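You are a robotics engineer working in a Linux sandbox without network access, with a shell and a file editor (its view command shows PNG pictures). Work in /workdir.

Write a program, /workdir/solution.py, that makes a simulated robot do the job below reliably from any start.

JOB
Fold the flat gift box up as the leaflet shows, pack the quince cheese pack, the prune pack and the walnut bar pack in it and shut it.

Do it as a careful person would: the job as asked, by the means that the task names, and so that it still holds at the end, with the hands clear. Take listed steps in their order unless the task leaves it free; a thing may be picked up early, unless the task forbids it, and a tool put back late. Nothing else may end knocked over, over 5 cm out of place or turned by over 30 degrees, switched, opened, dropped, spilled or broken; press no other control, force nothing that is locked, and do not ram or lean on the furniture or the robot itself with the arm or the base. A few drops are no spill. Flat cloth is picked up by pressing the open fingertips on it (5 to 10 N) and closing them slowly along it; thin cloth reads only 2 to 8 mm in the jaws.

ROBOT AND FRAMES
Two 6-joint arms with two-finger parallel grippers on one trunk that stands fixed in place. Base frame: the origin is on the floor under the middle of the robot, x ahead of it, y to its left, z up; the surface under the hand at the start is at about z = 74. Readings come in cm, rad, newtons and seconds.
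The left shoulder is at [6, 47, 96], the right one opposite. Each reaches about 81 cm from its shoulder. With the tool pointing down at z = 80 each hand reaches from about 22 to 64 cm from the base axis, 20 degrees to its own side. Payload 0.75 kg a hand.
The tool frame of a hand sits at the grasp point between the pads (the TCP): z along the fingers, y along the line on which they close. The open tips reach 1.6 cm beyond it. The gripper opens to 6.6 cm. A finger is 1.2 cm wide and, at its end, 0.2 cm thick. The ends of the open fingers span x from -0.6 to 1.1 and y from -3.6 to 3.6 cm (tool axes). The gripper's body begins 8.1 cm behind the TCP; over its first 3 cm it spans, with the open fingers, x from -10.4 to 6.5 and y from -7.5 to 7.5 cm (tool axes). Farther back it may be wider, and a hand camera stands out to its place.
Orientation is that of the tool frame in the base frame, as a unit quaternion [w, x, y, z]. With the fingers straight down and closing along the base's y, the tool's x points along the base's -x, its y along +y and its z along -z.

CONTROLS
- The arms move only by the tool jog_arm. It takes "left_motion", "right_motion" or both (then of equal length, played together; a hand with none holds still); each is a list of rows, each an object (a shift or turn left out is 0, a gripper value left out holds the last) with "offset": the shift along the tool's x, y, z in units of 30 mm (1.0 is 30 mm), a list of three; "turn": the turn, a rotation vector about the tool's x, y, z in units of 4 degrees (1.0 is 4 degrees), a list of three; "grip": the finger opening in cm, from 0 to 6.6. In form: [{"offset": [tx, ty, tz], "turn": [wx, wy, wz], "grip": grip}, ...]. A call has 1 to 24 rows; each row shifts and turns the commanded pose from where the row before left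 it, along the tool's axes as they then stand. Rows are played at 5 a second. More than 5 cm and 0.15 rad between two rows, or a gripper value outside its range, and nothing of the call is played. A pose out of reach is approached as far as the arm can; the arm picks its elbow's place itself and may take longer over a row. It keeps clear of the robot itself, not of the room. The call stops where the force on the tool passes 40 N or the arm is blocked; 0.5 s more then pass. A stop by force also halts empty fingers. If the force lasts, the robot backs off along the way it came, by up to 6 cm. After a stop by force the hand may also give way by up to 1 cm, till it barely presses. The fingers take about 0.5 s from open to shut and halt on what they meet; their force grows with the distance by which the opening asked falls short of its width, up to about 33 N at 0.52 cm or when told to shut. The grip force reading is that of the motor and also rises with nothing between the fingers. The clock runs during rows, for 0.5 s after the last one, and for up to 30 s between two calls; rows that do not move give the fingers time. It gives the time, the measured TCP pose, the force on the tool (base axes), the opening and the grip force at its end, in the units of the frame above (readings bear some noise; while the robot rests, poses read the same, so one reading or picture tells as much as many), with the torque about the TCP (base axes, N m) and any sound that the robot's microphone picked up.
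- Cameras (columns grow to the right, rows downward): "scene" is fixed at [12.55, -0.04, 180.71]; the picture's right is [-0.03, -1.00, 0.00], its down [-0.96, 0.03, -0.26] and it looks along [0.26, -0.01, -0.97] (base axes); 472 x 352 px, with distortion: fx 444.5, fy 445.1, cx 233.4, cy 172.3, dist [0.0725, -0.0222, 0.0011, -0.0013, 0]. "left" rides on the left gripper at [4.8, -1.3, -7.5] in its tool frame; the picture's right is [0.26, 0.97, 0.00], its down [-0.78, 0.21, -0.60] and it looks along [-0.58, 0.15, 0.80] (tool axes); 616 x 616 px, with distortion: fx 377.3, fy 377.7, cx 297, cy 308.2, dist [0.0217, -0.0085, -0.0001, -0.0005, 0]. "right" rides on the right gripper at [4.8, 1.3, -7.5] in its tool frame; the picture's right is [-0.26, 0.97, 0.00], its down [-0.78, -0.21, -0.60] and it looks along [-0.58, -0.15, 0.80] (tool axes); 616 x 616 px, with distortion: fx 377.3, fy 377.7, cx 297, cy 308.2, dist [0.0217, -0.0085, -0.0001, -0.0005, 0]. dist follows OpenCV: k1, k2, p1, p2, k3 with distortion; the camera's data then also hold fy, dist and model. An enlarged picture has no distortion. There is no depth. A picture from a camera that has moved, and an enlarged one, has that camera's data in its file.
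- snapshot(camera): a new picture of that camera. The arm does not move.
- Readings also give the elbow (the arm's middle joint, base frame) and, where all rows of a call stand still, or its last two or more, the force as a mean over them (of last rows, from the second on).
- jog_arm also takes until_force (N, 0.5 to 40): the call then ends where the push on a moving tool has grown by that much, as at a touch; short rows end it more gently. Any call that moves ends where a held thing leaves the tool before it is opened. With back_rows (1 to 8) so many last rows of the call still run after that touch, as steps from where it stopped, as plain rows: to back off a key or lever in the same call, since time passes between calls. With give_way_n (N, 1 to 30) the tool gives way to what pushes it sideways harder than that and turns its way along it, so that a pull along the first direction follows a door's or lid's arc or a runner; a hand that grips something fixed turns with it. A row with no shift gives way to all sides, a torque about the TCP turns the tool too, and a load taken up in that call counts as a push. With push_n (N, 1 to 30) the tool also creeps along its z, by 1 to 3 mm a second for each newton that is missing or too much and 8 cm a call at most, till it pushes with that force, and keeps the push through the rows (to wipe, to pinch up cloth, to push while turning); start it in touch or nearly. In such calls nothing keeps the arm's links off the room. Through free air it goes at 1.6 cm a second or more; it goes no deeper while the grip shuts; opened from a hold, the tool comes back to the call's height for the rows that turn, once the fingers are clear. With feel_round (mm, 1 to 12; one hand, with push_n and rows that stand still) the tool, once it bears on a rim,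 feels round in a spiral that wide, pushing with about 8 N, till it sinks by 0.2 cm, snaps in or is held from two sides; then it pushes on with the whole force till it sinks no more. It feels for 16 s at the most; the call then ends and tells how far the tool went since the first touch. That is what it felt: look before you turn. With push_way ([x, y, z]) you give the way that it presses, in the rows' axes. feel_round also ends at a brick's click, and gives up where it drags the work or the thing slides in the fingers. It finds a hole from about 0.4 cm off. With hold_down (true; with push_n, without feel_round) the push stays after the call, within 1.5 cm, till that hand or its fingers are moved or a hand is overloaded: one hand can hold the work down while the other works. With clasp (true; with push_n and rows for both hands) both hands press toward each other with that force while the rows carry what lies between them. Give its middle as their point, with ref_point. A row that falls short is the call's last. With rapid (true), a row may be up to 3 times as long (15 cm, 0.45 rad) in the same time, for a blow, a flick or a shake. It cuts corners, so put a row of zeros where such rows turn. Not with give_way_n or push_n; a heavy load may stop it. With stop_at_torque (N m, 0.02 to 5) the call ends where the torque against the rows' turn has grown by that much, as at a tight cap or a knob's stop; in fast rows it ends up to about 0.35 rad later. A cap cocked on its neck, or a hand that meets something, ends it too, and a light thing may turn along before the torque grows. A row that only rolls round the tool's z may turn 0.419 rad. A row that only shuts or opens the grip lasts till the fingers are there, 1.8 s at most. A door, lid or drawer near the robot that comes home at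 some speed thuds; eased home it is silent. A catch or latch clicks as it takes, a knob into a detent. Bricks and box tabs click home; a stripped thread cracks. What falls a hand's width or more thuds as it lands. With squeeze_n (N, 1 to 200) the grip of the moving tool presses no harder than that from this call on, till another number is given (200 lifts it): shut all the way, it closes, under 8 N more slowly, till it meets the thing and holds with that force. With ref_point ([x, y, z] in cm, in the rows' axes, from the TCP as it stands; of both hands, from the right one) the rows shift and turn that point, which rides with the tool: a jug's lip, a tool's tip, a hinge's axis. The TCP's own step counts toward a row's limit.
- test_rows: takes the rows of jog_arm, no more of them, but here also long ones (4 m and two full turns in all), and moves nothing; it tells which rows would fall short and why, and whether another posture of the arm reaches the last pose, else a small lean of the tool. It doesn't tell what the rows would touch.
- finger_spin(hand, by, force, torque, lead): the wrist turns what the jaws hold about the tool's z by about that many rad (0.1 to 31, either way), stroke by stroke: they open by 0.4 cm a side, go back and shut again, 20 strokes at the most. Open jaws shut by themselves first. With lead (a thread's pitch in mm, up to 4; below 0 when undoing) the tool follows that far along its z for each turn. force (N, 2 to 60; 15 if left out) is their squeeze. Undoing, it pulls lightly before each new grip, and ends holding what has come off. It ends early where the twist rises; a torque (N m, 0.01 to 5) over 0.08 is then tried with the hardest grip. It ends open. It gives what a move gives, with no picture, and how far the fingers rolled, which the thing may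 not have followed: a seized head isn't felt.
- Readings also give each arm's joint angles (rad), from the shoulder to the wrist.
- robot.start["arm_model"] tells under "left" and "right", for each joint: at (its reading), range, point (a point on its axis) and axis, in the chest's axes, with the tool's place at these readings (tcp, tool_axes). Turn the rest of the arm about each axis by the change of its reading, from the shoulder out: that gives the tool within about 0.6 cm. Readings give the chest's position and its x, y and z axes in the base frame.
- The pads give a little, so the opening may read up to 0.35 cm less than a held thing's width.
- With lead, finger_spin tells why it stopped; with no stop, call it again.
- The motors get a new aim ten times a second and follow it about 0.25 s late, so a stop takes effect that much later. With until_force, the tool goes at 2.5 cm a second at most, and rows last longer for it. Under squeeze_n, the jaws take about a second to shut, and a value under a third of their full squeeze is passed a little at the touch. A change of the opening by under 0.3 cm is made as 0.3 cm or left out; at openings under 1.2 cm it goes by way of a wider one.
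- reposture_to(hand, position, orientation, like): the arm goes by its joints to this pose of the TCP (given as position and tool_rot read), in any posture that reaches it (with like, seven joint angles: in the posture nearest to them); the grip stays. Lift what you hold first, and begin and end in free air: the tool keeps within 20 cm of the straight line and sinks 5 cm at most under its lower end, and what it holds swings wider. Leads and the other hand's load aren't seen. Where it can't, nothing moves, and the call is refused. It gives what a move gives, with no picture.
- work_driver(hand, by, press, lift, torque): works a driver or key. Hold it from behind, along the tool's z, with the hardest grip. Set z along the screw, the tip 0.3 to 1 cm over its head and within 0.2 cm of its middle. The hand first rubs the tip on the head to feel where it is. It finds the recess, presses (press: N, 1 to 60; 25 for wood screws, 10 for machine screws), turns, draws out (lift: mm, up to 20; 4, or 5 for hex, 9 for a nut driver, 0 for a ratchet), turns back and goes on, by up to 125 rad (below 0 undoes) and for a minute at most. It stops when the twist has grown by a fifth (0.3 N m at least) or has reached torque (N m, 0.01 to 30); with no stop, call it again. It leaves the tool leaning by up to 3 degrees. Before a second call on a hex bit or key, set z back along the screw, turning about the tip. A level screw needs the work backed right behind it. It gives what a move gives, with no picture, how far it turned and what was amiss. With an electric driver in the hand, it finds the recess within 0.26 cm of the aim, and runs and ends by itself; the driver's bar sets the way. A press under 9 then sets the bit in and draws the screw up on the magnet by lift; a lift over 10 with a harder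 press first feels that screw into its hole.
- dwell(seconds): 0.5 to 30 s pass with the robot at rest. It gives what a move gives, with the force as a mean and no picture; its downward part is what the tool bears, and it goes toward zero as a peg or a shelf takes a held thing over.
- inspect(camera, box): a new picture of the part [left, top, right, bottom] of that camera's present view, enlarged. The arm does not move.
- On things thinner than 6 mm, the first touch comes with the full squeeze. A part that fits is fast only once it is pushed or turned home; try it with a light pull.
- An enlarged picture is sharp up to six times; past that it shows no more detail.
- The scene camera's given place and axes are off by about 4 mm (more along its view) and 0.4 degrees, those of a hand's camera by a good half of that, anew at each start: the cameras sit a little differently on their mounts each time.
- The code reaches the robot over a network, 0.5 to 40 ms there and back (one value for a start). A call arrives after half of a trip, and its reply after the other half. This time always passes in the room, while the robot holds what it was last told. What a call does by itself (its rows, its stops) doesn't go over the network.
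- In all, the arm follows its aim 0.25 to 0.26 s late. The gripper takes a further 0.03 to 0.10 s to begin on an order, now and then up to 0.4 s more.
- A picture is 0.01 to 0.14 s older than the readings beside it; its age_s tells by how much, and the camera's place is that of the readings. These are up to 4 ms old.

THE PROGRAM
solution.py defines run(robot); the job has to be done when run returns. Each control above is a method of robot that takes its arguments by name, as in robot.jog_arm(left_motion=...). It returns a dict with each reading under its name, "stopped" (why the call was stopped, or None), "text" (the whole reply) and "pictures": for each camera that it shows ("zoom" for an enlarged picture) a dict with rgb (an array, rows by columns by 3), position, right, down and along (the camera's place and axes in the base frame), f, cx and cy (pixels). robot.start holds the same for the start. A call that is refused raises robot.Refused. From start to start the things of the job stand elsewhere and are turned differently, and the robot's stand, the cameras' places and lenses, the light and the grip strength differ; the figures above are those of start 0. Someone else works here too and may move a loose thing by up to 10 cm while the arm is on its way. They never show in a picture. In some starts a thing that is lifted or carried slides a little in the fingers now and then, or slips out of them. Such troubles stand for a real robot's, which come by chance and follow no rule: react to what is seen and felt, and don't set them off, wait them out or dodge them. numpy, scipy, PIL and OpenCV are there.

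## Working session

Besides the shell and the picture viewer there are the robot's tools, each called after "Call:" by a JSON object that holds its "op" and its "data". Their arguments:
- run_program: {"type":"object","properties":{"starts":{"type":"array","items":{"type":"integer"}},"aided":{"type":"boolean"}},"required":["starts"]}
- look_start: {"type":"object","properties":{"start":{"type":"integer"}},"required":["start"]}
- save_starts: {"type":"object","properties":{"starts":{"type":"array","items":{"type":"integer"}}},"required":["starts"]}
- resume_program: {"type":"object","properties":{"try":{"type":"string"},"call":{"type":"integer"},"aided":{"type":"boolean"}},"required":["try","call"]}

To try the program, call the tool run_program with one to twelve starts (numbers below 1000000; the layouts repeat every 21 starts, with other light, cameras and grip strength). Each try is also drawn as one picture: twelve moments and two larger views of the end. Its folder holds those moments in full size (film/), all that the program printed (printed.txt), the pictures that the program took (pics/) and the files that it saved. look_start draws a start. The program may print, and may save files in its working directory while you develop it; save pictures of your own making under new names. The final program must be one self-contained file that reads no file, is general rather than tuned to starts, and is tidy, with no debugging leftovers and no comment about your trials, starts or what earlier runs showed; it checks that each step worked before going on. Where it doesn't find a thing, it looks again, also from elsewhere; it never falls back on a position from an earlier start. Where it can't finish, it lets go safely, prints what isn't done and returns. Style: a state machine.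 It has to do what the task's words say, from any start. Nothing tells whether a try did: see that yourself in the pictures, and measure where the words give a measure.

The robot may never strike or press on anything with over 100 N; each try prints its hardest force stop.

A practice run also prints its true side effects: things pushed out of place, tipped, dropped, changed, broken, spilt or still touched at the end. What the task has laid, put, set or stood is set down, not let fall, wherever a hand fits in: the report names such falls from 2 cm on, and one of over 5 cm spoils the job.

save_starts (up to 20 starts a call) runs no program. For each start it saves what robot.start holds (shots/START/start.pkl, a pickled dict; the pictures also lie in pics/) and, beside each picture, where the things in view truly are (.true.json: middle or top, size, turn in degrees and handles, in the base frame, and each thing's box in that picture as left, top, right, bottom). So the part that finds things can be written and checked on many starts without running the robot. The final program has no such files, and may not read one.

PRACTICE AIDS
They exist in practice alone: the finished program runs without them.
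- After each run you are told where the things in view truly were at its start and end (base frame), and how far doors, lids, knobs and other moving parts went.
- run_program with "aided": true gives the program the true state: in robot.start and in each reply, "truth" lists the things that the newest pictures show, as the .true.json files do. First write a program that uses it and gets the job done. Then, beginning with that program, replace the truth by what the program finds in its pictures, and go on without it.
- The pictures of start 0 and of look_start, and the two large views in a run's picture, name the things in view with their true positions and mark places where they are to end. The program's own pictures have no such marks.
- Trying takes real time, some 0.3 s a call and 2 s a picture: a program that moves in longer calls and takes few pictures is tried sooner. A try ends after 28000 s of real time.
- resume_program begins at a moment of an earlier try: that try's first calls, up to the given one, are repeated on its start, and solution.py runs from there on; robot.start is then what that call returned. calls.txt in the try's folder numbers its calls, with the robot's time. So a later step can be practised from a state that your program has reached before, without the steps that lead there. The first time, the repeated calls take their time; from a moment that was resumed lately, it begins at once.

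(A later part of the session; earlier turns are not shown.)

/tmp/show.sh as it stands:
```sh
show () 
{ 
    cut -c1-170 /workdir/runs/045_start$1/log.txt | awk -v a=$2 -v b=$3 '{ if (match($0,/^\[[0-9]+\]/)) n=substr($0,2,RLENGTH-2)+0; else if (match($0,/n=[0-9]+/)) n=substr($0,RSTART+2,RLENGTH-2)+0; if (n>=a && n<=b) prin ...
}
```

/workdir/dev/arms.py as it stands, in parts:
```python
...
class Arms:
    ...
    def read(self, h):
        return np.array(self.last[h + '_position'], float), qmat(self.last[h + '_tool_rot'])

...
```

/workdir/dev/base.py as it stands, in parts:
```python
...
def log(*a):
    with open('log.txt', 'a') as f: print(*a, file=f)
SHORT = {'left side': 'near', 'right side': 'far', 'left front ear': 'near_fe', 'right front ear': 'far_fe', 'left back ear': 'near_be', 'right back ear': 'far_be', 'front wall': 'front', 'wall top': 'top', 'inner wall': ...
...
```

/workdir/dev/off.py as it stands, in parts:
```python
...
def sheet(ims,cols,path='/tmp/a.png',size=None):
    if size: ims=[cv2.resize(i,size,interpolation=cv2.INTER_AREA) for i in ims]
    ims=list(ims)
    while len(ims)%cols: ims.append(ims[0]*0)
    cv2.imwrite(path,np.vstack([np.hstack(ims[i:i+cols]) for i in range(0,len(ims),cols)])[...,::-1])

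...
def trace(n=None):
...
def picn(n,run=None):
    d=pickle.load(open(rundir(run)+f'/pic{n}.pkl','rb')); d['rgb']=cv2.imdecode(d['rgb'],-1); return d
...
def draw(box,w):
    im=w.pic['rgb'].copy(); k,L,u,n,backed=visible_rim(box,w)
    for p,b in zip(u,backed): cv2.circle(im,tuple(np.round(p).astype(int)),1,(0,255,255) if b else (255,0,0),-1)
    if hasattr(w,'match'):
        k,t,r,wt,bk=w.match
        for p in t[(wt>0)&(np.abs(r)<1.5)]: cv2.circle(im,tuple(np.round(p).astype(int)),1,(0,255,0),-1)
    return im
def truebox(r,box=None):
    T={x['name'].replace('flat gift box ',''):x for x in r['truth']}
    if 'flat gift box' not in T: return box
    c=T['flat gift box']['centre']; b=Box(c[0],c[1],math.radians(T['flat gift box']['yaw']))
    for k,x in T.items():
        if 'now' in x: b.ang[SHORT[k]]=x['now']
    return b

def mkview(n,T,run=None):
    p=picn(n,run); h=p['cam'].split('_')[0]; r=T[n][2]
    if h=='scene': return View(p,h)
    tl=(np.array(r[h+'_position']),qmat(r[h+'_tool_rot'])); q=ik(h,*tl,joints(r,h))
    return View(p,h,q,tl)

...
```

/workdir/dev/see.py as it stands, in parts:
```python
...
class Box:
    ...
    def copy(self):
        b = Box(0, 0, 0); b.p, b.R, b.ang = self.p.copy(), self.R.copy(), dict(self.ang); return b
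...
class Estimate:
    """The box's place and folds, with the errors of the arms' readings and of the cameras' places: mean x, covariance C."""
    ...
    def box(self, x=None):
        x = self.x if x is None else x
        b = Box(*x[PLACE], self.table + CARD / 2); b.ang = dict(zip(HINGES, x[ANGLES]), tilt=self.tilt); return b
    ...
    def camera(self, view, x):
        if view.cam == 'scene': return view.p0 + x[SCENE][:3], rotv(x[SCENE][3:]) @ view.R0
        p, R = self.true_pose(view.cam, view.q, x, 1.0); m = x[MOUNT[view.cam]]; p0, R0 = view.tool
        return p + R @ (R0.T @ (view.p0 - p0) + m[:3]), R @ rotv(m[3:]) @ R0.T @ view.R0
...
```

```bash
cd /workdir/runs; . /tmp/show.sh; show 18 40 230 | cut -c1-190
```

```text
== sides n=40 t=69 real=109
   choose left -2.1 None 
   place [42.0, 4.0, 0.0] 1.7
[42] look r 0.87 63 d=[0.2,0.5,-0.1]   
[45] look l 0.90 48 d=[0.4,0.3,-0.3]   box=36.9,8.3,2
[48] dragged l:[5.7,17.4,0.5] e=[-0.2,1.2,-0.0] F=[-7,11,16] g=4.88 r:[4.3,-7.9,0.6] e=[-1.0,0.3,0.0] F=[-9,-6,10] g=4.95 flap=1 far_wing=1 box=41.9,4.3,0
[53] look s 0.96 316 d=[0.3,0.4,-0.4]   box=42.0,4.3,0
   choose left 1.3 (-6, 4, 1) [4.0, -8.0, 0.6, -0.2, 0.7, -0.7]
[55] look r 0.95 124 d=[0.4,0.3,-0.3]   
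[59] look l 0.67 102 d=[0.4,0.1,-0.2]   box=42.1,4.4,0
[61] look l 0.62 63 d=[0.4,0.1,-0.2]   
[62] down l:[-14.6,-5.5,-0.1] e=[-0.1,0.5,-0.1] F=[-6,12,8] g=6.6  
[64] in l:[-13.6,-5.6,-0.1] e=[0.2,0.4,-0.1] F=[-19,18,8] g=6.6  
[65] up l:[-12.3,-5.8,3.4] e=[-0.7,0.2,-0.8] F=[-15,7,0] g=6.6 near=43 box=42.1,4.3,0
[66] more l:[-9.3,-5.7,5.0] e=[2.2,0.3,0.8] F=[-6,-2,3] g=6.6 near=82 
[68] look l* 0.50 62 d=[0.4,0.2,0.2]  near=40 
[72] over l:[-5.6,-6.2,2.5] e=[-0.6,-0.1,-0.0] F=[-12,12,12] g=3.66 near_be=-10 near_fe=-10 near=140 
[73] held l:[-5.4,-6.2,2.3] e=[-0.4,-0.0,-0.1] F=[-7,4,10] g=3.66 near_be=-21 near_fe=-21 near=144 
[79] look s 0.87 299 d=[0.3,0.2,-0.1] WRONG {near: 90/85} near_be?=-8 near_fe=-8 near?=85 box=42.3,4.5,0
== sides n=79 t=164 real=289
   choose left -7.4 None 
   place [33.0, 10.0, 0.09] 0.9
[81] look r 0.86 51 d=[0.3,0.1,-0.1] WRONG {near: 90/85}  
[84] look l 0.76 42 d=[0.3,0.2,-0.2] WRONG {near: 90/85}  
[87] dragged l:[-11.7,27.4,0.5] e=[-0.2,-0.1,-0.0] F=[2,-4,-1] g=4.98 r:[-8.9,2.1,0.6] e=[1.1,-0.9,0.0] F=[-3,-14,15] g=4.92 near=82 box=35.4,8.9,3
[92] look s 0.86 287 d=[0.4,0.1,0.5] WRONG {near: 89/81} near?=81 box=35.3,9.2,3
   choose left 0.7 (0, 10, -1) [-2.0, -2.0, 0.6, 0.0, 0.7, -0.7]
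[94] look r 0.70 81 d=[0.4,0.2,0.5] WRONG {near: 89/81}  
[98] look l 0.72 84 d=[0.4,0.0,-0.6] WRONG {near: 89/81} far_wing=0 box=35.4,9.4,4
[100] look l* 0.48 37 d=[0.4,-0.0,-0.6] WRONG {near: 89/81}  
[101] down l:[14.0,0.1,-0.1] e=[-0.4,0.1,-0.2] F=[-3,3,8] g=6.57  
[103] in l:[13.6,0.6,-0.1] e=[-0.1,0.6,-0.2] F=[25,-7,-4] g=6.6  box=35.2,9.6,4
[104] up l:[11.4,1.0,4.1] e=[-0.2,1.0,-0.2] F=[19,-5,4] g=6.6 far=56 box=35.1,9.8,5
[106] look l* 0.53 44 d=[0.6,-0.3,0.4] WRONG {far: 28/24, near: 89/81} far=24 
[110] over l:[5.5,-0.2,2.9] e=[0.5,0.1,0.4] F=[14,-6,2] g=3.73 far_be=-5 far_fe=-5 far=138 
[111] over l:[5.3,-0.2,2.8] e=[0.3,0.2,0.3] F=[9,-1,6] g=3.76 far_be=-10 far_fe=-10 far=140 box=35.0,9.8,6
[112] over l:[5.2,-0.1,2.7] e=[0.2,0.2,0.1] F=[12,-3,9] g=3.8 far_be=-16 far_fe=-16 far=143 
[113] over l:[5.0,-0.1,2.6] e=[-0.0,0.3,0.0] F=[12,-3,8] g=3.8 far_be=-22 far_fe=-22 far=145 box=34.9,9.9,6
[114] held l:[4.2,0.2,2.0] e=[-0.8,0.6,-0.6] F=[11,-3,6] g=3.73 far_be=-62 far_fe=-62 far=156 box=34.8,9.9,6
[120] look s 0.71 235 d=[0.5,0.2,0.3] WRONG {near: 89/81, far_fe: -9/-29, far_be: -9/-29} far_be?=-29 far_fe?=-29 far?=91 
== sides n=120 t=259 real=464
== ears n=120 t=259 real=464
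   choose right -9.0 None 
   place [34.0, 4.0, 0.0] 1.8
[122] look r* 0.50 42 d=[0.2,0.1,0.0] WRONG {near: 89/81, far_fe: -9/-29, far_be: -9/-29}  
[125] look l 0.82 47 d=[0.3,0.2,-0.2] WRONG {near: 89/81, far_fe: -9/-29, far_be: -9/-29}  
[128] dragged l:[0.8,16.9,0.6] e=[0.3,2.1,0.0] F=[-8,19,21] g=4.75 r:[-2.4,-9.2,0.6] e=[-0.1,-0.2,0.0] F=[4,5,5] g=5.02  box=34.6,5.2,2
[133] look s 0.72 252 d=[0.4,0.3,0.0] WRONG {near: 89/81, far_fe: -10/-29, far_be: -9/-29}  box=34.6,5.1,2
   choose right 0.2 (1,) [0.0, 3.0, 0.4, 0.4, -0.2, -0.9]
[135] look r* 0.53 45 d=[0.4,0.3,-0.0] WRONG {near: 89/81, far_fe: -10/-29, far_be: -9/-29}  
[138] look l 0.81 49 d=[0.4,0.2,-0.0] WRONG {near: 89/81, far_fe: -10/-29, far_be: -9/-29}  box=34.6,5.2,2
[141] dragged l:[-0.2,21.4,0.6] e=[0.1,1.6,0.0] F=[-6,16,19] g=4.82 r:[-1.2,-4.4,0.6] e=[-0.1,0.1,0.1] F=[4,7,2] g=5.02  box=34.4,4.7,1
[146] look s 0.71 250 d=[0.4,0.3,0.4] WRONG {near: 89/81, far_fe: -12/-29, far_be: -9/-29}  box=34.4,4.6,1
   choose right 0.8 (1,) [-0.0, 5.0, 0.4, 0.4, -0.2, -0.9]
[148] look l* 0.64 41 d=[0.3,0.1,-0.1] WRONG {near: 89/81, far_fe: -12/-29, far_be: -9/-29}  
[151] look r* 0.40 64 d=[0.5,-0.0,0.5] WRONG {near: 89/81, far_fe: -12/-29, far_be: -9/-29}  
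SETBACK ears 153 the card is not between the fingers
[161] look s 0.62 216 d=[0.5,0.2,0.3] WRONG {far: 92/80, near: 89/81, far_fe: 75/-22, far_be: -9/-29} far_fe=-22 far?=80 
== ears n=161 t=348 real=617
   choose right 0.8 (1,) [-0.0, 5.0, 0.4, 0.4, -0.2, -0.9]
   place [34.0, 4.0, 0.0] 1.8
[163] look r* 0.31 27 d=[0.4,0.2,0.3] WRONG {far: 92/80, near: 89/81, far_fe: 75/-22, far_be: -9/-29}  
[166] look l 0.79 45 d=[0.4,0.1,0.2] WRONG {far: 92/80, near: 89/81, far_fe: 75/-22, far_be: -9/-29}  box=34.4,4.7,1
[169] dragged l:[-0.2,21.8,0.6] e=[0.3,1.4,0.0] F=[-4,14,18] g=4.85 r:[-0.8,-4.0,0.6] e=[0.3,-0.3,0.0] F=[7,7,2] g=5.02  box=34.4,4.6,1
[174] look s 0.64 219 d=[0.5,0.2,0.2] WRONG {far: 92/80, near: 89/81, far_fe: 75/-22, far_be: -9/-29}  box=34.3,4.6,1
   choose right 0.9 (1,) [0.0, 5.0, 0.4, 0.4, -0.2, -0.9]
[176] look l* 0.50 30 d=[0.9,0.1,0.9] WRONG {far: 91/80, near: 89/81, far_fe: 75/-22, far_be: -9/-29}  
[179] look r* 0.49 28 d=[0.5,-0.0,0.2] WRONG {far: 91/80, near: 89/81, far_fe: 75/-22, far_be: -9/-29}  box=34.5,4.4,1
SETBACK ears 181 the card is not between the fingers
[189] look s 0.62 214 d=[0.5,0.2,0.2] WRONG {far: 91/80, near: 89/81, far_fe: 75/-22, far_be: -9/-29}  
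== ears n=189 t=409 real=718
   choose right 0.9 (1,) [-0.0, 5.0, 0.4, 0.4, -0.2, -0.9]
[191] look l* 0.34 23 d=[0.5,0.1,0.2] WRONG {far: 91/80, near: 89/81, far_fe: 75/-22, far_be: -9/-29}  
[194] look r* 0.53 30 d=[0.4,0.1,0.2] WRONG {far: 91/80, near: 89/81, far_fe: 75/-22, far_be: -9/-29}  box=34.6,4.3,1
SETBACK ears 196 the card is not between the fingers
[204] look s 0.62 216 d=[0.4,0.2,0.2] WRONG {far: 91/80, near: 89/81, far_fe: 75/-22, far_be: -9/-29}  
== ears n=204 t=440 real=764
   choose right 1.0 (1,) [-0.0, 5.0, 0.4, 0.4, -0.2, -0.9]
[206] look l* 0.35 23 d=[0.4,0.1,0.2] WRONG {far: 91/80, near: 89/81, far_fe: 75/-22, far_be: -9/-29}  
[209] look r* 0.53 30 d=[0.4,0.1,0.2] WRONG {far: 91/80, near: 89/81, far_fe: 75/-22, far_be: -9/-29}  
SETBACK ears 211 the card is not between the fingers
[219] look s* 0.60 207 d=[0.4,0.1,0.2] WRONG {far: 91/80, near: 88/81, far_fe: 18/-22, far_be: -9/-29}  
== ears n=219 t=470 real=813
   choose right 1.0 (1,) [0.0, 5.0, 0.4, 0.4, -0.2, -0.9]
[221] look l* 0.34 22 d=[0.4,0.1,0.2] WRONG {far: 91/80, near: 88/81, far_fe: 18/-22, far_be: -9/-29}  
[224] look r* 0.42 20 d=[0.5,0.1,0.2] WRONG {far: 91/80, near: 88/81, far_fe: 17/-22, far_be: -9/-29}  
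SETBACK ears 226 the card is not between the fingers
END near_be=-8 near_fe=-8 near=81 flap?=1 far_be=-29 far_fe=-22 far=80 real=848
```

```bash
cd /workdir/dev; cat > /tmp/q.py <<'E'
exec(open('/workdir/dev/off.py').read())
import re
for s in (1,5,7,16,19,20,3):
    T=trace(f'045_start{s}'); L=open(f'/workdir/runs/045_start{s}/log.txt').read()
    m=int(re.search(r'== front_up n=(\d+)',L)[1])
    for name in ('near','far'):
        out=[];last=None
        for t in T[:m+1]:
            for x in t[2].get('truth') or []:
                k=x['name'].replace('flat gift box ','')
                if 'now' in x and SHORT[k]==name and (last is None or abs(x['now']-last)>0.8):
                    last=x['now']; out.append(f"{t[0]}@{t[2]['clock']:.0f}:{last:.0f}")
        print(s,name,' '.join(out[1:]))
E
python3 /tmp/q.py
```

```text
1 near 154@300:40 155@300:87 156@302:42 159@308:124 160@309:140 161@319:144 162@322:85 175@352:88 179@371:86 220@456:88 221@460:86 223@472:87 224@475:86 236@506:85 237@506:83
1 far 103@183:52 104@184:22 121@220:130 122@221:138 123@221:140 124@222:141 125@233:144 126@236:85 249@530:87 254@554:85 265@578:87 266@584:88 270@602:86
5 near 99@201:61 100@202:27 103@209:128 104@210:141 105@220:145 106@224:86 119@254:88 123@272:86 162@356:88 163@361:87 169@385:86 182@412:86
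5 far 61@114:55 62@115:24 66@122:128 67@123:138 68@124:139 69@125:141 70@135:144 71@138:85 204@457:86 205@462:87 209@480:86 220@504:87 225@528:86
7 near 142@297:43 143@298:105 144@299:52 147@306:126 148@307:139 149@317:143 150@320:85 178@382:86 179@387:87 181@400:89 182@401:85 212@461:87 213@466:85 215@479:87 216@480:85 231@515:81 232@516:79
7 far 79@158:53 80@160:22 82@161:17 83@166:126 84@167:137 85@168:139 86@178:142 87@182:84 246@544:86 249@561:87 250@562:85 263@591:87 267@610:85
16 near 75@140:51 76@141:21 80@148:128 81@149:141 82@150:144 83@160:147 84@163:87 207@442:86 208@448:89 209@452:90 211@465:88 212@466:88 252@555:87 254@567:87
16 far 131@262:52 132@263:22 134@265:17 136@270:129 137@272:138 138@272:139 139@283:141 140@286:84 164@335:87 165@340:88 168@354:84 179@375:85 180@380:87 183@394:84
19 near 136@250:50 137@251:73 138@252:36 140@253:19 141@254:18 142@259:26 159@307:130 160@308:142 161@318:147 162@321:87 174@352:89 175@356:89 178@370:87 232@499:83 233@501:81
19 far 82@127:52 83@129:22 86@135:127 87@136:137 88@137:140 89@137:142 90@138:144 91@149:148 92@152:88
20 near 40@74:64 41@75:29 43@76:21 44@81:128 45@82:142 46@93:146 47@96:87 161@371:89 163@380:90 166@394:87 218@513:88 219@518:87
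20 far 78@163:56 79@164:24 82@170:128 83@171:138 84@172:140 85@172:142 86@173:144 87@184:148 88@187:88 115@244:87 133@298:88
3 near 65@111:66 66@112:30 71@120:130 72@122:142 73@132:147 74@135:87 243@540:88 259@590:87 287@651:86 289@664:87
3 far 149@300:54 150@302:23 167@342:126 168@343:138 169@344:140 170@345:142 171@346:144 172@356:148 173@360:88 198@418:87 213@460:88 214@465:87
```

```bash
cd /workdir/dev; cat > /tmp/q.py <<'E'
exec(open('/workdir/dev/off.py').read())
def both(run,ns,size=(620,480)):
    T=trace(run); ims=[]
    for n in ns:
        w=mkview(n,T,run); E=Estimate(); E.__dict__.update(picn(n,run)['est']); E.x=T[min(n+1,len(T)-1)][5].copy(); w.p,w.R=E.camera(w,E.x)
        ims.append(draw(E.box(),w))
    sheet(ims,3,size=size)
both('045_start18',[120,151,161])
E
python3 /tmp/q.py
```

```text
(no output)
```

View /tmp/a.png

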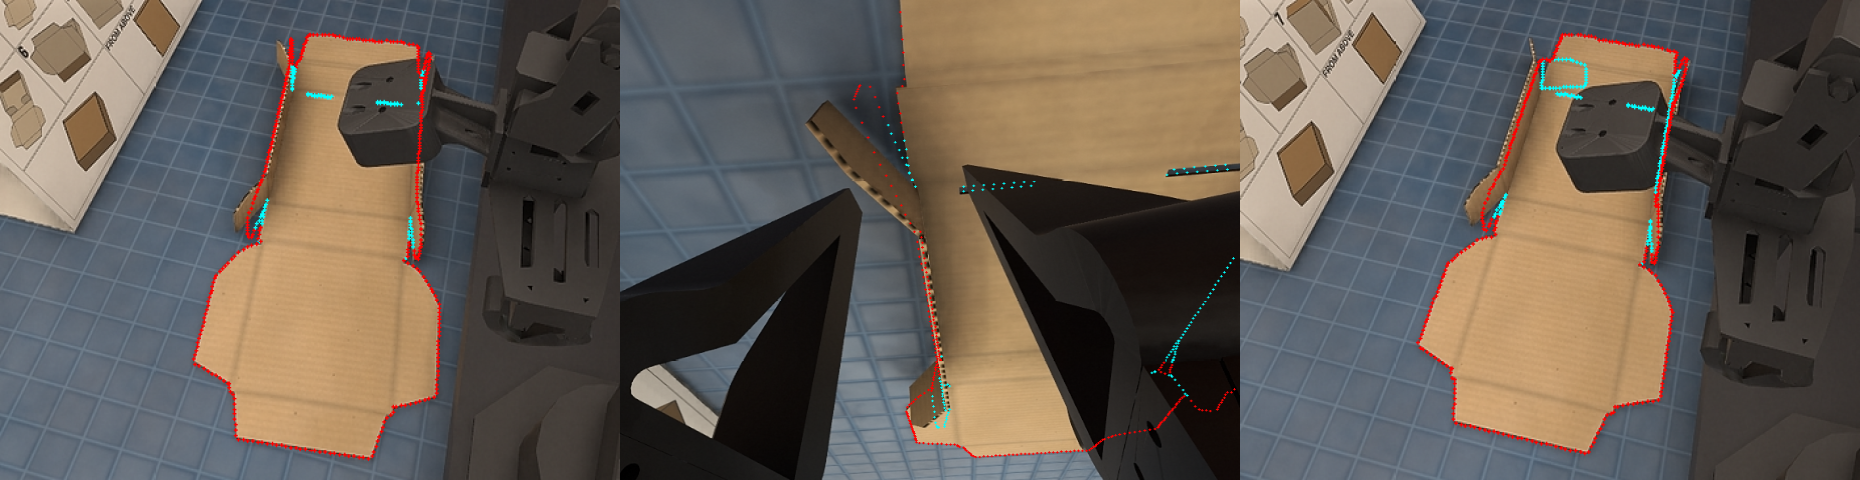

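```bash
cd /workdir/dev; sed -n '/^def plan_view/,/^LEAFLET,/p' see.py; cat > /tmp/both.py <<'E'
exec(open('/workdir/dev/off.py').read())
def both(run,ns,size=(620,520),cols=3):
    ims=[]
    for r,n in ns:
        r=f'{run}_start{r}'; T=trace(r)
        w=mkview(n,T,r); E=Estimate(); E.__dict__.update(picn(n,r)['est']); E.x=T[min(n+1,len(T)-1)][5].copy(); w.p,w.R=E.camera(w,E.x)
        ims.append(draw(E.box(),w))
    sheet(ims,cols,size=size)
E
ls ../runs/045_start20/pic51*.pkl ../runs/045_start19/pic55*.pkl; python3 -c "
exec(open('/tmp/both.py').read()); both('045',[(20,512),(20,510),(19,555)])"
```

```text
def plan_view(view, z):
    """The picture's warmth on the table's map, and which cells are in sight."""
    P = plan_points(z)
    u = view.project(P)
    seen = (u > 1).all(1) & (u < [view.w - 2, view.h - 2]).all(1) & ~view.screened(P) & ((P - view.p) @ view.R[:, 2] > 3)
    return view.sample(view.warm, u.reshape(*MAP_SHAPE, 2)), seen.reshape(MAP_SHAPE)


def colour_casts(view, z):
    """How much warmer than usual the blue table looks: one value, or none if too little of it shows."""
    warm, seen = plan_view(view, z)
    x, y, _ = plan_points(z).T.reshape(3, *MAP_SHAPE)
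    table = warm[seen & (warm < 0.03) & (x > 28) & (x < 58) & (np.abs(y) < 44)]
    return [float(np.percentile(table, 40)) + 0.28] if len(table) > 400 else []


def find_box(view, box, turns):
    """The place (x, y, yaw) at which the box's outline best parts card from table, and how well it does, up to 1."""
    warm, seen = plan_view(view, box.p[2])
    card = ((warm > 0.18) * 1.0 - (warm < -0.1)) * seen
    half, best = 84, (-1e9, None)
    padded = np.pad(card.astype(np.float32), half)
    for turn in turns:
        turned = box.copy()
        turned.R = Rz(box.yaw + math.radians(turn))
        shape = np.zeros((2 * half + 1,) * 2, np.uint8)
        for R, t, panel in zip(*turned.frames(), PANELS.values()):
            P = np.array([t + R @ [*c, 0] for c in panel[3]])
            P = view.p + (P - view.p) * ((box.p[2] - view.p[2]) / (P[:, 2] - view.p[2]))[:, None]
            cv2.fillPoly(shape, [np.round(((P - box.p)[:, 1::-1] / CELL + half) * 16).astype(np.int32)], 1, shift=4)
        kernel = np.ones((7, 7), np.uint8)
        weights = 0.15 * shape + (shape - cv2.erode(shape, kernel)) - (cv2.dilate(shape, kernel) - shape).astype(float)
        score = cv2.matchTemplate(padded, weights.astype(np.float32), cv2.TM_CCORR) / np.abs(weights).sum()
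        i, j = np.unravel_index(score.argmax(), score.shape)
        best = max(best, (score[i, j], (*(MAP_LOW + CELL * np.array([i, j])), turned.yaw)))
    return best[1], best[0]


def stray_card(view, box, table):
    """The area of the table, in square centimetres, that card hides just beyond the outline of a shut box."""
    warm, seen = plan_view(view, box.p[2])
    outlines = []
    for margin in (0.7, 5.0):
        P = box.p + (CUBE * (np.array(SHUT_SIZE) + [2 * margin, 2 * margin, margin])) @ box.R.T
        P = view.p + (P - view.p) * ((box.p[2] - view.p[2]) / (P[:, 2] - view.p[2]))[:, None]
        hull = cv2.convexHull(np.round((P[:, :2] - MAP_LOW)[:, ::-1] / CELL * 16).astype(np.int32))
        outlines.append(cv2.fillConvexPoly(np.zeros(MAP_SHAPE, np.uint8), hull, 1, shift=4) > 0)
    return ((warm > 0.3) & seen & table & outlines[1] & ~outlines[0]).sum() * CELL ** 2


LEAFLET, LEAFLET_LEAN = (42.0, 33.0), 0.33
../runs/045_start19/pic55.pkl
../runs/045_start19/pic552.pkl
../runs/045_start19/pic553.pkl
../runs/045_start19/pic555.pkl
../runs/045_start20/pic510.pkl
../runs/045_start20/pic512.pkl
../runs/045_start20/pic516.pkl
../runs/045_start20/pic517.pkl
../runs/045_start20/pic519.pkl
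```

View /tmp/a.png

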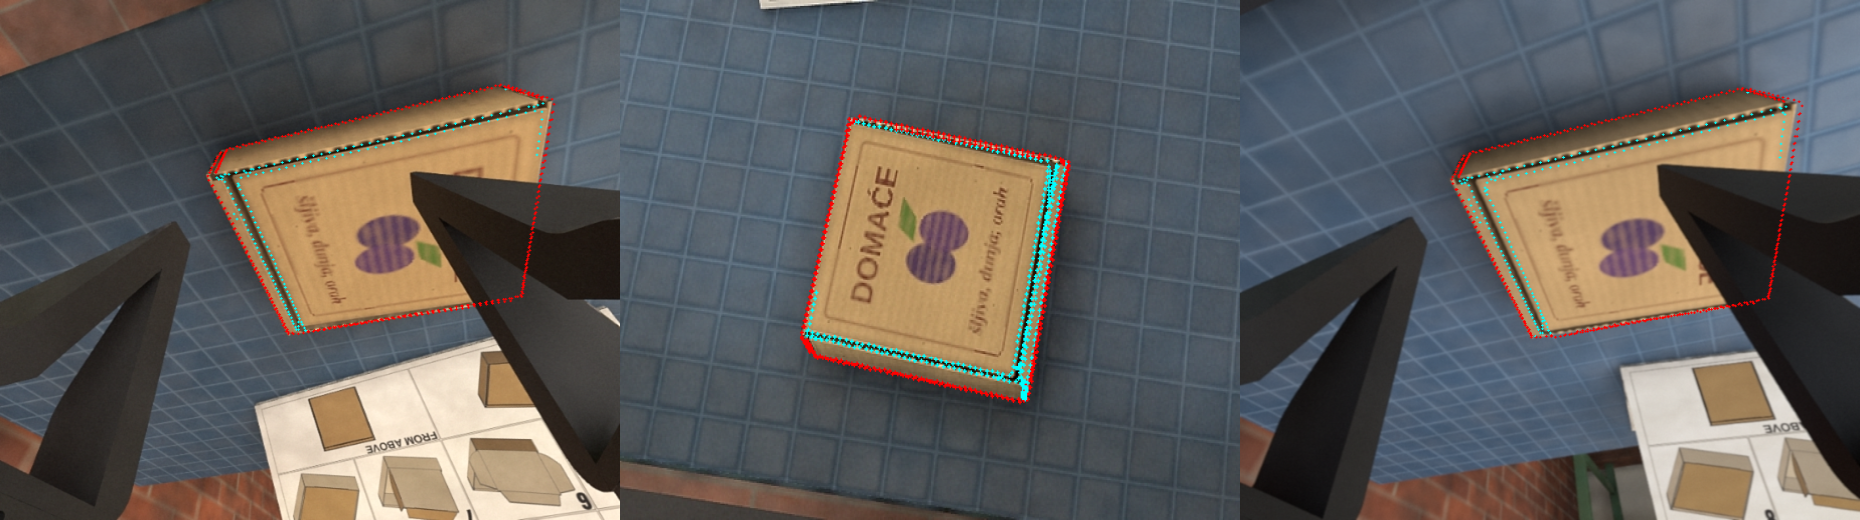

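```bash
cd /workdir/runs; . /tmp/show.sh; show 9 262 301 | cut -c1-170; show 13 314 345 | cut -c1-170; echo; grep -h -A8 "== front_up" 045_start{1,3,5,7,16,19,20}/log.txt | grep "\] \(in\|up\|more\) " | cut -c1-120;  for s in 1 3 5 7 16 19 20; do awk '/== front_up/{p=1} /== front_top/{p=0} p' 045_start$s/log.txt | grep "\] \(up\|more\|shut\|under\|look r\)" | sed 's/ F=\[[^]]*\]//; s/ box=.*//' | tail -5| cut -c1-110; done
```

```text
[262] look s 0.80 385 d=[-0.2,0.1,0.5]  near_be=83 near?=87 far_be=83 box=39.5,2.5,6
== ears n=262 t=620 real=1161
== front_up n=262 t=620 real=1161
   choose right 1.3 (-1,) [-0.0, 5.0, 0.3, 0.2, -0.1, -1.0]
[264] look l* 0.57 33 d=[-0.2,0.1,0.5]   
[267] look r 0.85 56 d=[-0.2,-0.1,0.6]   
[269] look r 0.95 46 d=[-0.2,-0.1,0.5]   
[270] down r:[-0.6,-20.5,0.0] e=[-0.6,-0.1,-0.0] F=[2,1,9] g=6.6  
[272] in r:[-0.7,-19.5,0.1] e=[-0.7,0.2,0.0] F=[0,-9,4] g=6.6  
[273] up r:[-0.5,-17.8,4.2] e=[-0.5,-0.3,0.1] F=[-2,-11,0] g=6.6 inner=24 top=26 box=39.6,2.5,6
[275] look r* 0.50 30 d=[-0.3,-0.1,1.2] WRONG {top: 0/7, inner: 12/6} front=1 inner=6 top=7 
[276] under r:[-0.6,-15.7,3.3] e=[-0.6,-0.1,-0.0] F=[-1,-1,-7] g=3.03 front=0 
SETBACK front_up 278 the card is not between the fingers
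[286] look s 0.76 387 d=[-0.3,0.1,0.6] WRONG {top: 0/7, inner: 42/6}  
== front_up n=286 t=659 real=1230
   choose right 1.3 (-1,) [0.0, 5.0, 0.3, 0.2, -0.1, -1.0]
[288] look l* 0.81 46 d=[-0.2,-0.2,0.6] WRONG {top: 0/7, inner: 42/6}  
[291] look r* 0.32 30 d=[-0.3,-0.2,0.5] WRONG {top: 0/7, inner: 42/6}  
[292] under r:[-0.0,-16.1,3.1] e=[-0.0,-0.6,-0.2] F=[-2,-3,-5] g=3.06 front=7 inner=13 top=16 
[294] shut r:[0.1,-16.2,3.0] e=[0.1,0.4,0.4] F=[-2,2,4] g=0.21 front=5 inner=24 top=23 box=39.6,2.4,6
[295] front up r:[-0.1,-9.5,8.6] e=[-0.1,-0.6,-0.3] F=[-11,-15,1] g=0.21 front=84 inner=3 near_fe=89 near=85 far_fe=89 far=85 top=6 box=39.5,2.3,6
[301] look s 0.73 368 d=[-0.3,0.0,-0.2] WRONG {top: 4/10, inner: 17/9} front=47 inner=9 near_fe=84 far_fe?=84 top=10 
== front_top n=301 t=698 real=1296
   choose right 1.0 (1,) [-0.0, 5.0, 0.4, 0.4, -0.2, -0.9]
[314] look s 0.88 421 d=[0.6,-0.1,-0.1]  far_be=84 
== ears n=314 t=698 real=1222
== front_up n=314 t=698 real=1222
   choose right 1.3 (-1,) [-0.0, 5.0, 0.3, 0.2, -0.1, -1.0]
[316] look l* 0.81 45 d=[0.3,-0.4,-0.5]   
[319] look r 0.88 60 d=[0.4,-0.4,-0.4]   
[321] look r 0.82 41 d=[0.2,-0.6,-0.6]   
[322] down r:[-0.4,-20.6,-0.0] e=[-0.4,-0.2,-0.1] F=[2,0,7] g=6.59  
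[324] in r:[-0.7,-19.5,0.0] e=[-0.7,0.2,-0.0] F=[-8,-14,4] g=6.6  
[325] up r:[-1.0,-16.3,4.3] e=[-1.0,1.1,0.2] F=[-1,-2,-5] g=6.6  box=34.7,4.1,3
[327] look r 0.75 51 d=[0.2,-0.4,0.3]   
SETBACK front_up 327 the inner wall did not come up
[334] look s 0.90 429 d=[0.6,-0.1,0.1]   box=34.6,4.1,3
== front_up n=334 t=729 real=1275
   choose right 1.3 (-1,) [0.0, 5.0, 0.4, 0.4, -0.2, -0.9]
[336] look l* 0.74 46 d=[0.2,-0.3,-0.6]   
[339] look r 0.86 57 d=[0.3,-0.3,-0.3]   
[341] look r 0.83 40 d=[0.2,-0.5,-0.3]   
[342] down r:[-0.2,-20.7,-0.0] e=[-0.2,-0.3,-0.1] F=[2,-2,11] g=6.6  
[344] in r:[-0.4,-19.5,-0.0] e=[-0.4,0.2,-0.1] F=[-9,-18,8] g=6.6  box=34.7,4.1,3
[345] up r:[-0.1,-17.6,4.2] e=[-0.1,-0.2,0.1] F=[-2,-12,2] g=6.6 inner=34 top=20 box=34.8,4.1,3

[284] in r:[-0.0,-19.7,0.1] e=[-0.0,-0.0,0.0] F=[-2,-12,10] g=6.6 lid=-1 box=35.5,3.9,3
[285] up r:[0.1,-16.9,4.7] e=[0.1,0.6,0.6] F=[-2,-10,4] g=6.6 inner=56 lid=0 top=12 box=35.5,4.0,3
[305] in r:[0.1,-19.8,0.3] e=[0.1,-0.1,0.2] F=[-8,-17,12] g=6.59  box=39.3,2.9,6
[306] up r:[0.1,-18.6,3.7] e=[0.1,-1.1,-0.4] F=[-4,-16,1] g=6.59 inner=25 top=17 
[307] more r:[-0.0,-15.6,5.4] e=[-0.0,1.8,1.3] F=[1,-6,3] g=6.59 inner=68 top=15 box=39.3,2.8,6
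[239] in r:[0.0,-19.9,-0.0] e=[0.0,-0.1,-0.1] F=[-6,-17,10] g=6.59  box=35.1,4.8,3
[240] up r:[0.1,-17.7,4.3] e=[0.1,-0.2,0.2] F=[-1,-12,4] g=6.59 inner=39 top=18 box=35.2,4.8,3
[282] in r:[0.2,-19.6,0.0] e=[0.2,0.1,-0.0] F=[-3,-14,10] g=6.6  
[283] up r:[0.2,-17.3,4.5] e=[0.2,0.1,0.4] F=[-4,-14,4] g=6.6 inner=40 top=19 
[269] in r:[-0.1,-19.9,0.1] e=[-0.1,-0.2,0.0] F=[-6,-12,5] g=6.6  
[270] up r:[0.0,-18.4,3.7] e=[0.0,-0.9,-0.4] F=[-4,-14,2] g=6.6 inner=27 top=18 box=40.1,2.7,7
[271] more r:[-0.0,-15.8,5.2] e=[-0.0,1.6,1.0] F=[3,-6,2] g=6.6 inner=63 top=17 
[279] in r:[0.1,-19.9,0.2] e=[0.1,-0.1,0.1] F=[-5,-16,13] g=6.6  box=35.8,3.4,3
[280] up r:[0.2,-17.9,4.3] e=[0.2,-0.4,0.2] F=[-4,-15,5] g=6.6 inner=39 top=16 
[237] in r:[0.2,-19.8,0.2] e=[0.2,-0.1,0.1] F=[-6,-15,9] g=6.6  
[238] up r:[0.2,-17.8,4.3] e=[0.2,-0.4,0.2] F=[-3,-13,4] g=6.6 inner=34 top=20 box=39.2,2.6,8
[281] look r 0.60 29 d=[0.2,0.0,0.7] WRONG {near: 87/83} 
[285] up r:[0.1,-16.9,4.7] e=[0.1,0.6,0.6] g=6.6 inner=56 lid=0 top=12
[287] look r 0.75 50 d=[0.2,-0.2,0.2] WRONG {near: 87/83} inner=25 top=1 
[288] under r:[-0.0,-15.7,3.1] e=[-0.0,-0.2,-0.2] g=2.96 front=4 inner=35 top=5 
[290] shut r:[0.1,-16.0,2.9] e=[0.1,0.6,0.3] g=0.2 front=7 inner=39 top=7 
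[306] up r:[0.1,-18.6,3.7] e=[0.1,-1.1,-0.4] g=6.59 inner=25 top=17 
[307] more r:[-0.0,-15.6,5.4] e=[-0.0,1.8,1.3] g=6.59 inner=68 top=15
[309] look r 0.61 41 d=[0.0,-0.5,0.6] WRONG {top: 0/4} inner=32 top=4 
[310] under r:[-0.2,-15.9,3.0] e=[-0.2,-0.3,-0.4] g=2.96 front=2 inner=36 top=5 
[312] shut r:[0.1,-16.3,2.7] e=[0.1,0.3,0.1] g=0.2 inner=44 top=8 
[236] look r 0.87 41 d=[-0.2,-0.6,-0.5]   
[240] up r:[0.1,-17.7,4.3] e=[0.1,-0.2,0.2] g=6.59 inner=39 top=18
[242] look r 0.81 45 d=[-0.2,-0.5,-0.3]  inner=16 top=4 
[243] under r:[0.2,-16.1,3.0] e=[0.2,-0.6,-0.3] g=3.0 front=6 inner=26 top=9 
[245] shut r:[0.1,-16.4,2.8] e=[0.1,0.3,0.2] g=0.18 front=7 inner=33 top=12
[279] look r 0.90 44 d=[0.0,-0.4,-0.9] WRONG {near: 86/78}  
[283] up r:[0.2,-17.3,4.5] e=[0.2,0.1,0.4] g=6.6 inner=40 top=19 
[285] look r* 0.45 31 d=[0.1,-0.3,-0.7] WRONG {near: 86/78, top: -0/4, inner: 21/16} inner=16 top=4 
[286] under r:[0.2,-15.8,3.1] e=[0.2,-0.3,-0.2] g=3.05 front=6 inner=24 top=10 
[288] shut r:[0.1,-16.2,2.7] e=[0.1,0.4,0.1] g=0.24 front=8 inner=31 top=13
[270] up r:[0.0,-18.4,3.7] e=[0.0,-0.9,-0.4] g=6.6 inner=27 top=18
[271] more r:[-0.0,-15.8,5.2] e=[-0.0,1.6,1.0] g=6.6 inner=63 top=17 
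[273] look r 0.66 43 d=[-0.6,0.0,-0.4] WRONG {top: 1/4} inner=29 top=4
[274] under r:[0.1,-15.9,3.2] e=[0.1,-0.4,-0.2] g=3.04 front=4 inner=35 top=7 
[276] shut r:[0.3,-16.4,2.7] e=[0.3,0.2,0.1] g=0.18 inner=40 top=9
[276] look r 0.79 38 d=[-0.2,0.1,-0.1] WRONG {near: 87/81}  
[280] up r:[0.2,-17.9,4.3] e=[0.2,-0.4,0.2] g=6.6 inner=39 top=16 
[282] look r* 0.58 37 d=[-0.3,0.2,0.4] WRONG {near: 87/81} inner=16 top=2 
[283] under r:[0.1,-15.8,3.1] e=[0.1,-0.3,-0.3] g=2.99 front=8 inner=25 top=8 
[285] shut r:[0.3,-16.2,2.8] e=[0.3,0.4,0.2] g=0.18 inner=33 top=11 
[234] look r 0.89 44 d=[-0.0,-0.3,-0.2]   
[238] up r:[0.2,-17.8,4.3] e=[0.2,-0.4,0.2] g=6.6 inner=34 top=20
[240] look r 0.67 40 d=[0.0,-0.3,0.0] WRONG {top: 0/4} inner=13 top=4 
[241] under r:[0.4,-16.2,3.2] e=[0.4,-0.7,-0.1] g=3.04 front=5 inner=23 top=11 
[243] shut r:[0.3,-16.3,3.0] e=[0.3,0.4,0.4] g=0.18 front=6 inner=32 top=15 
```

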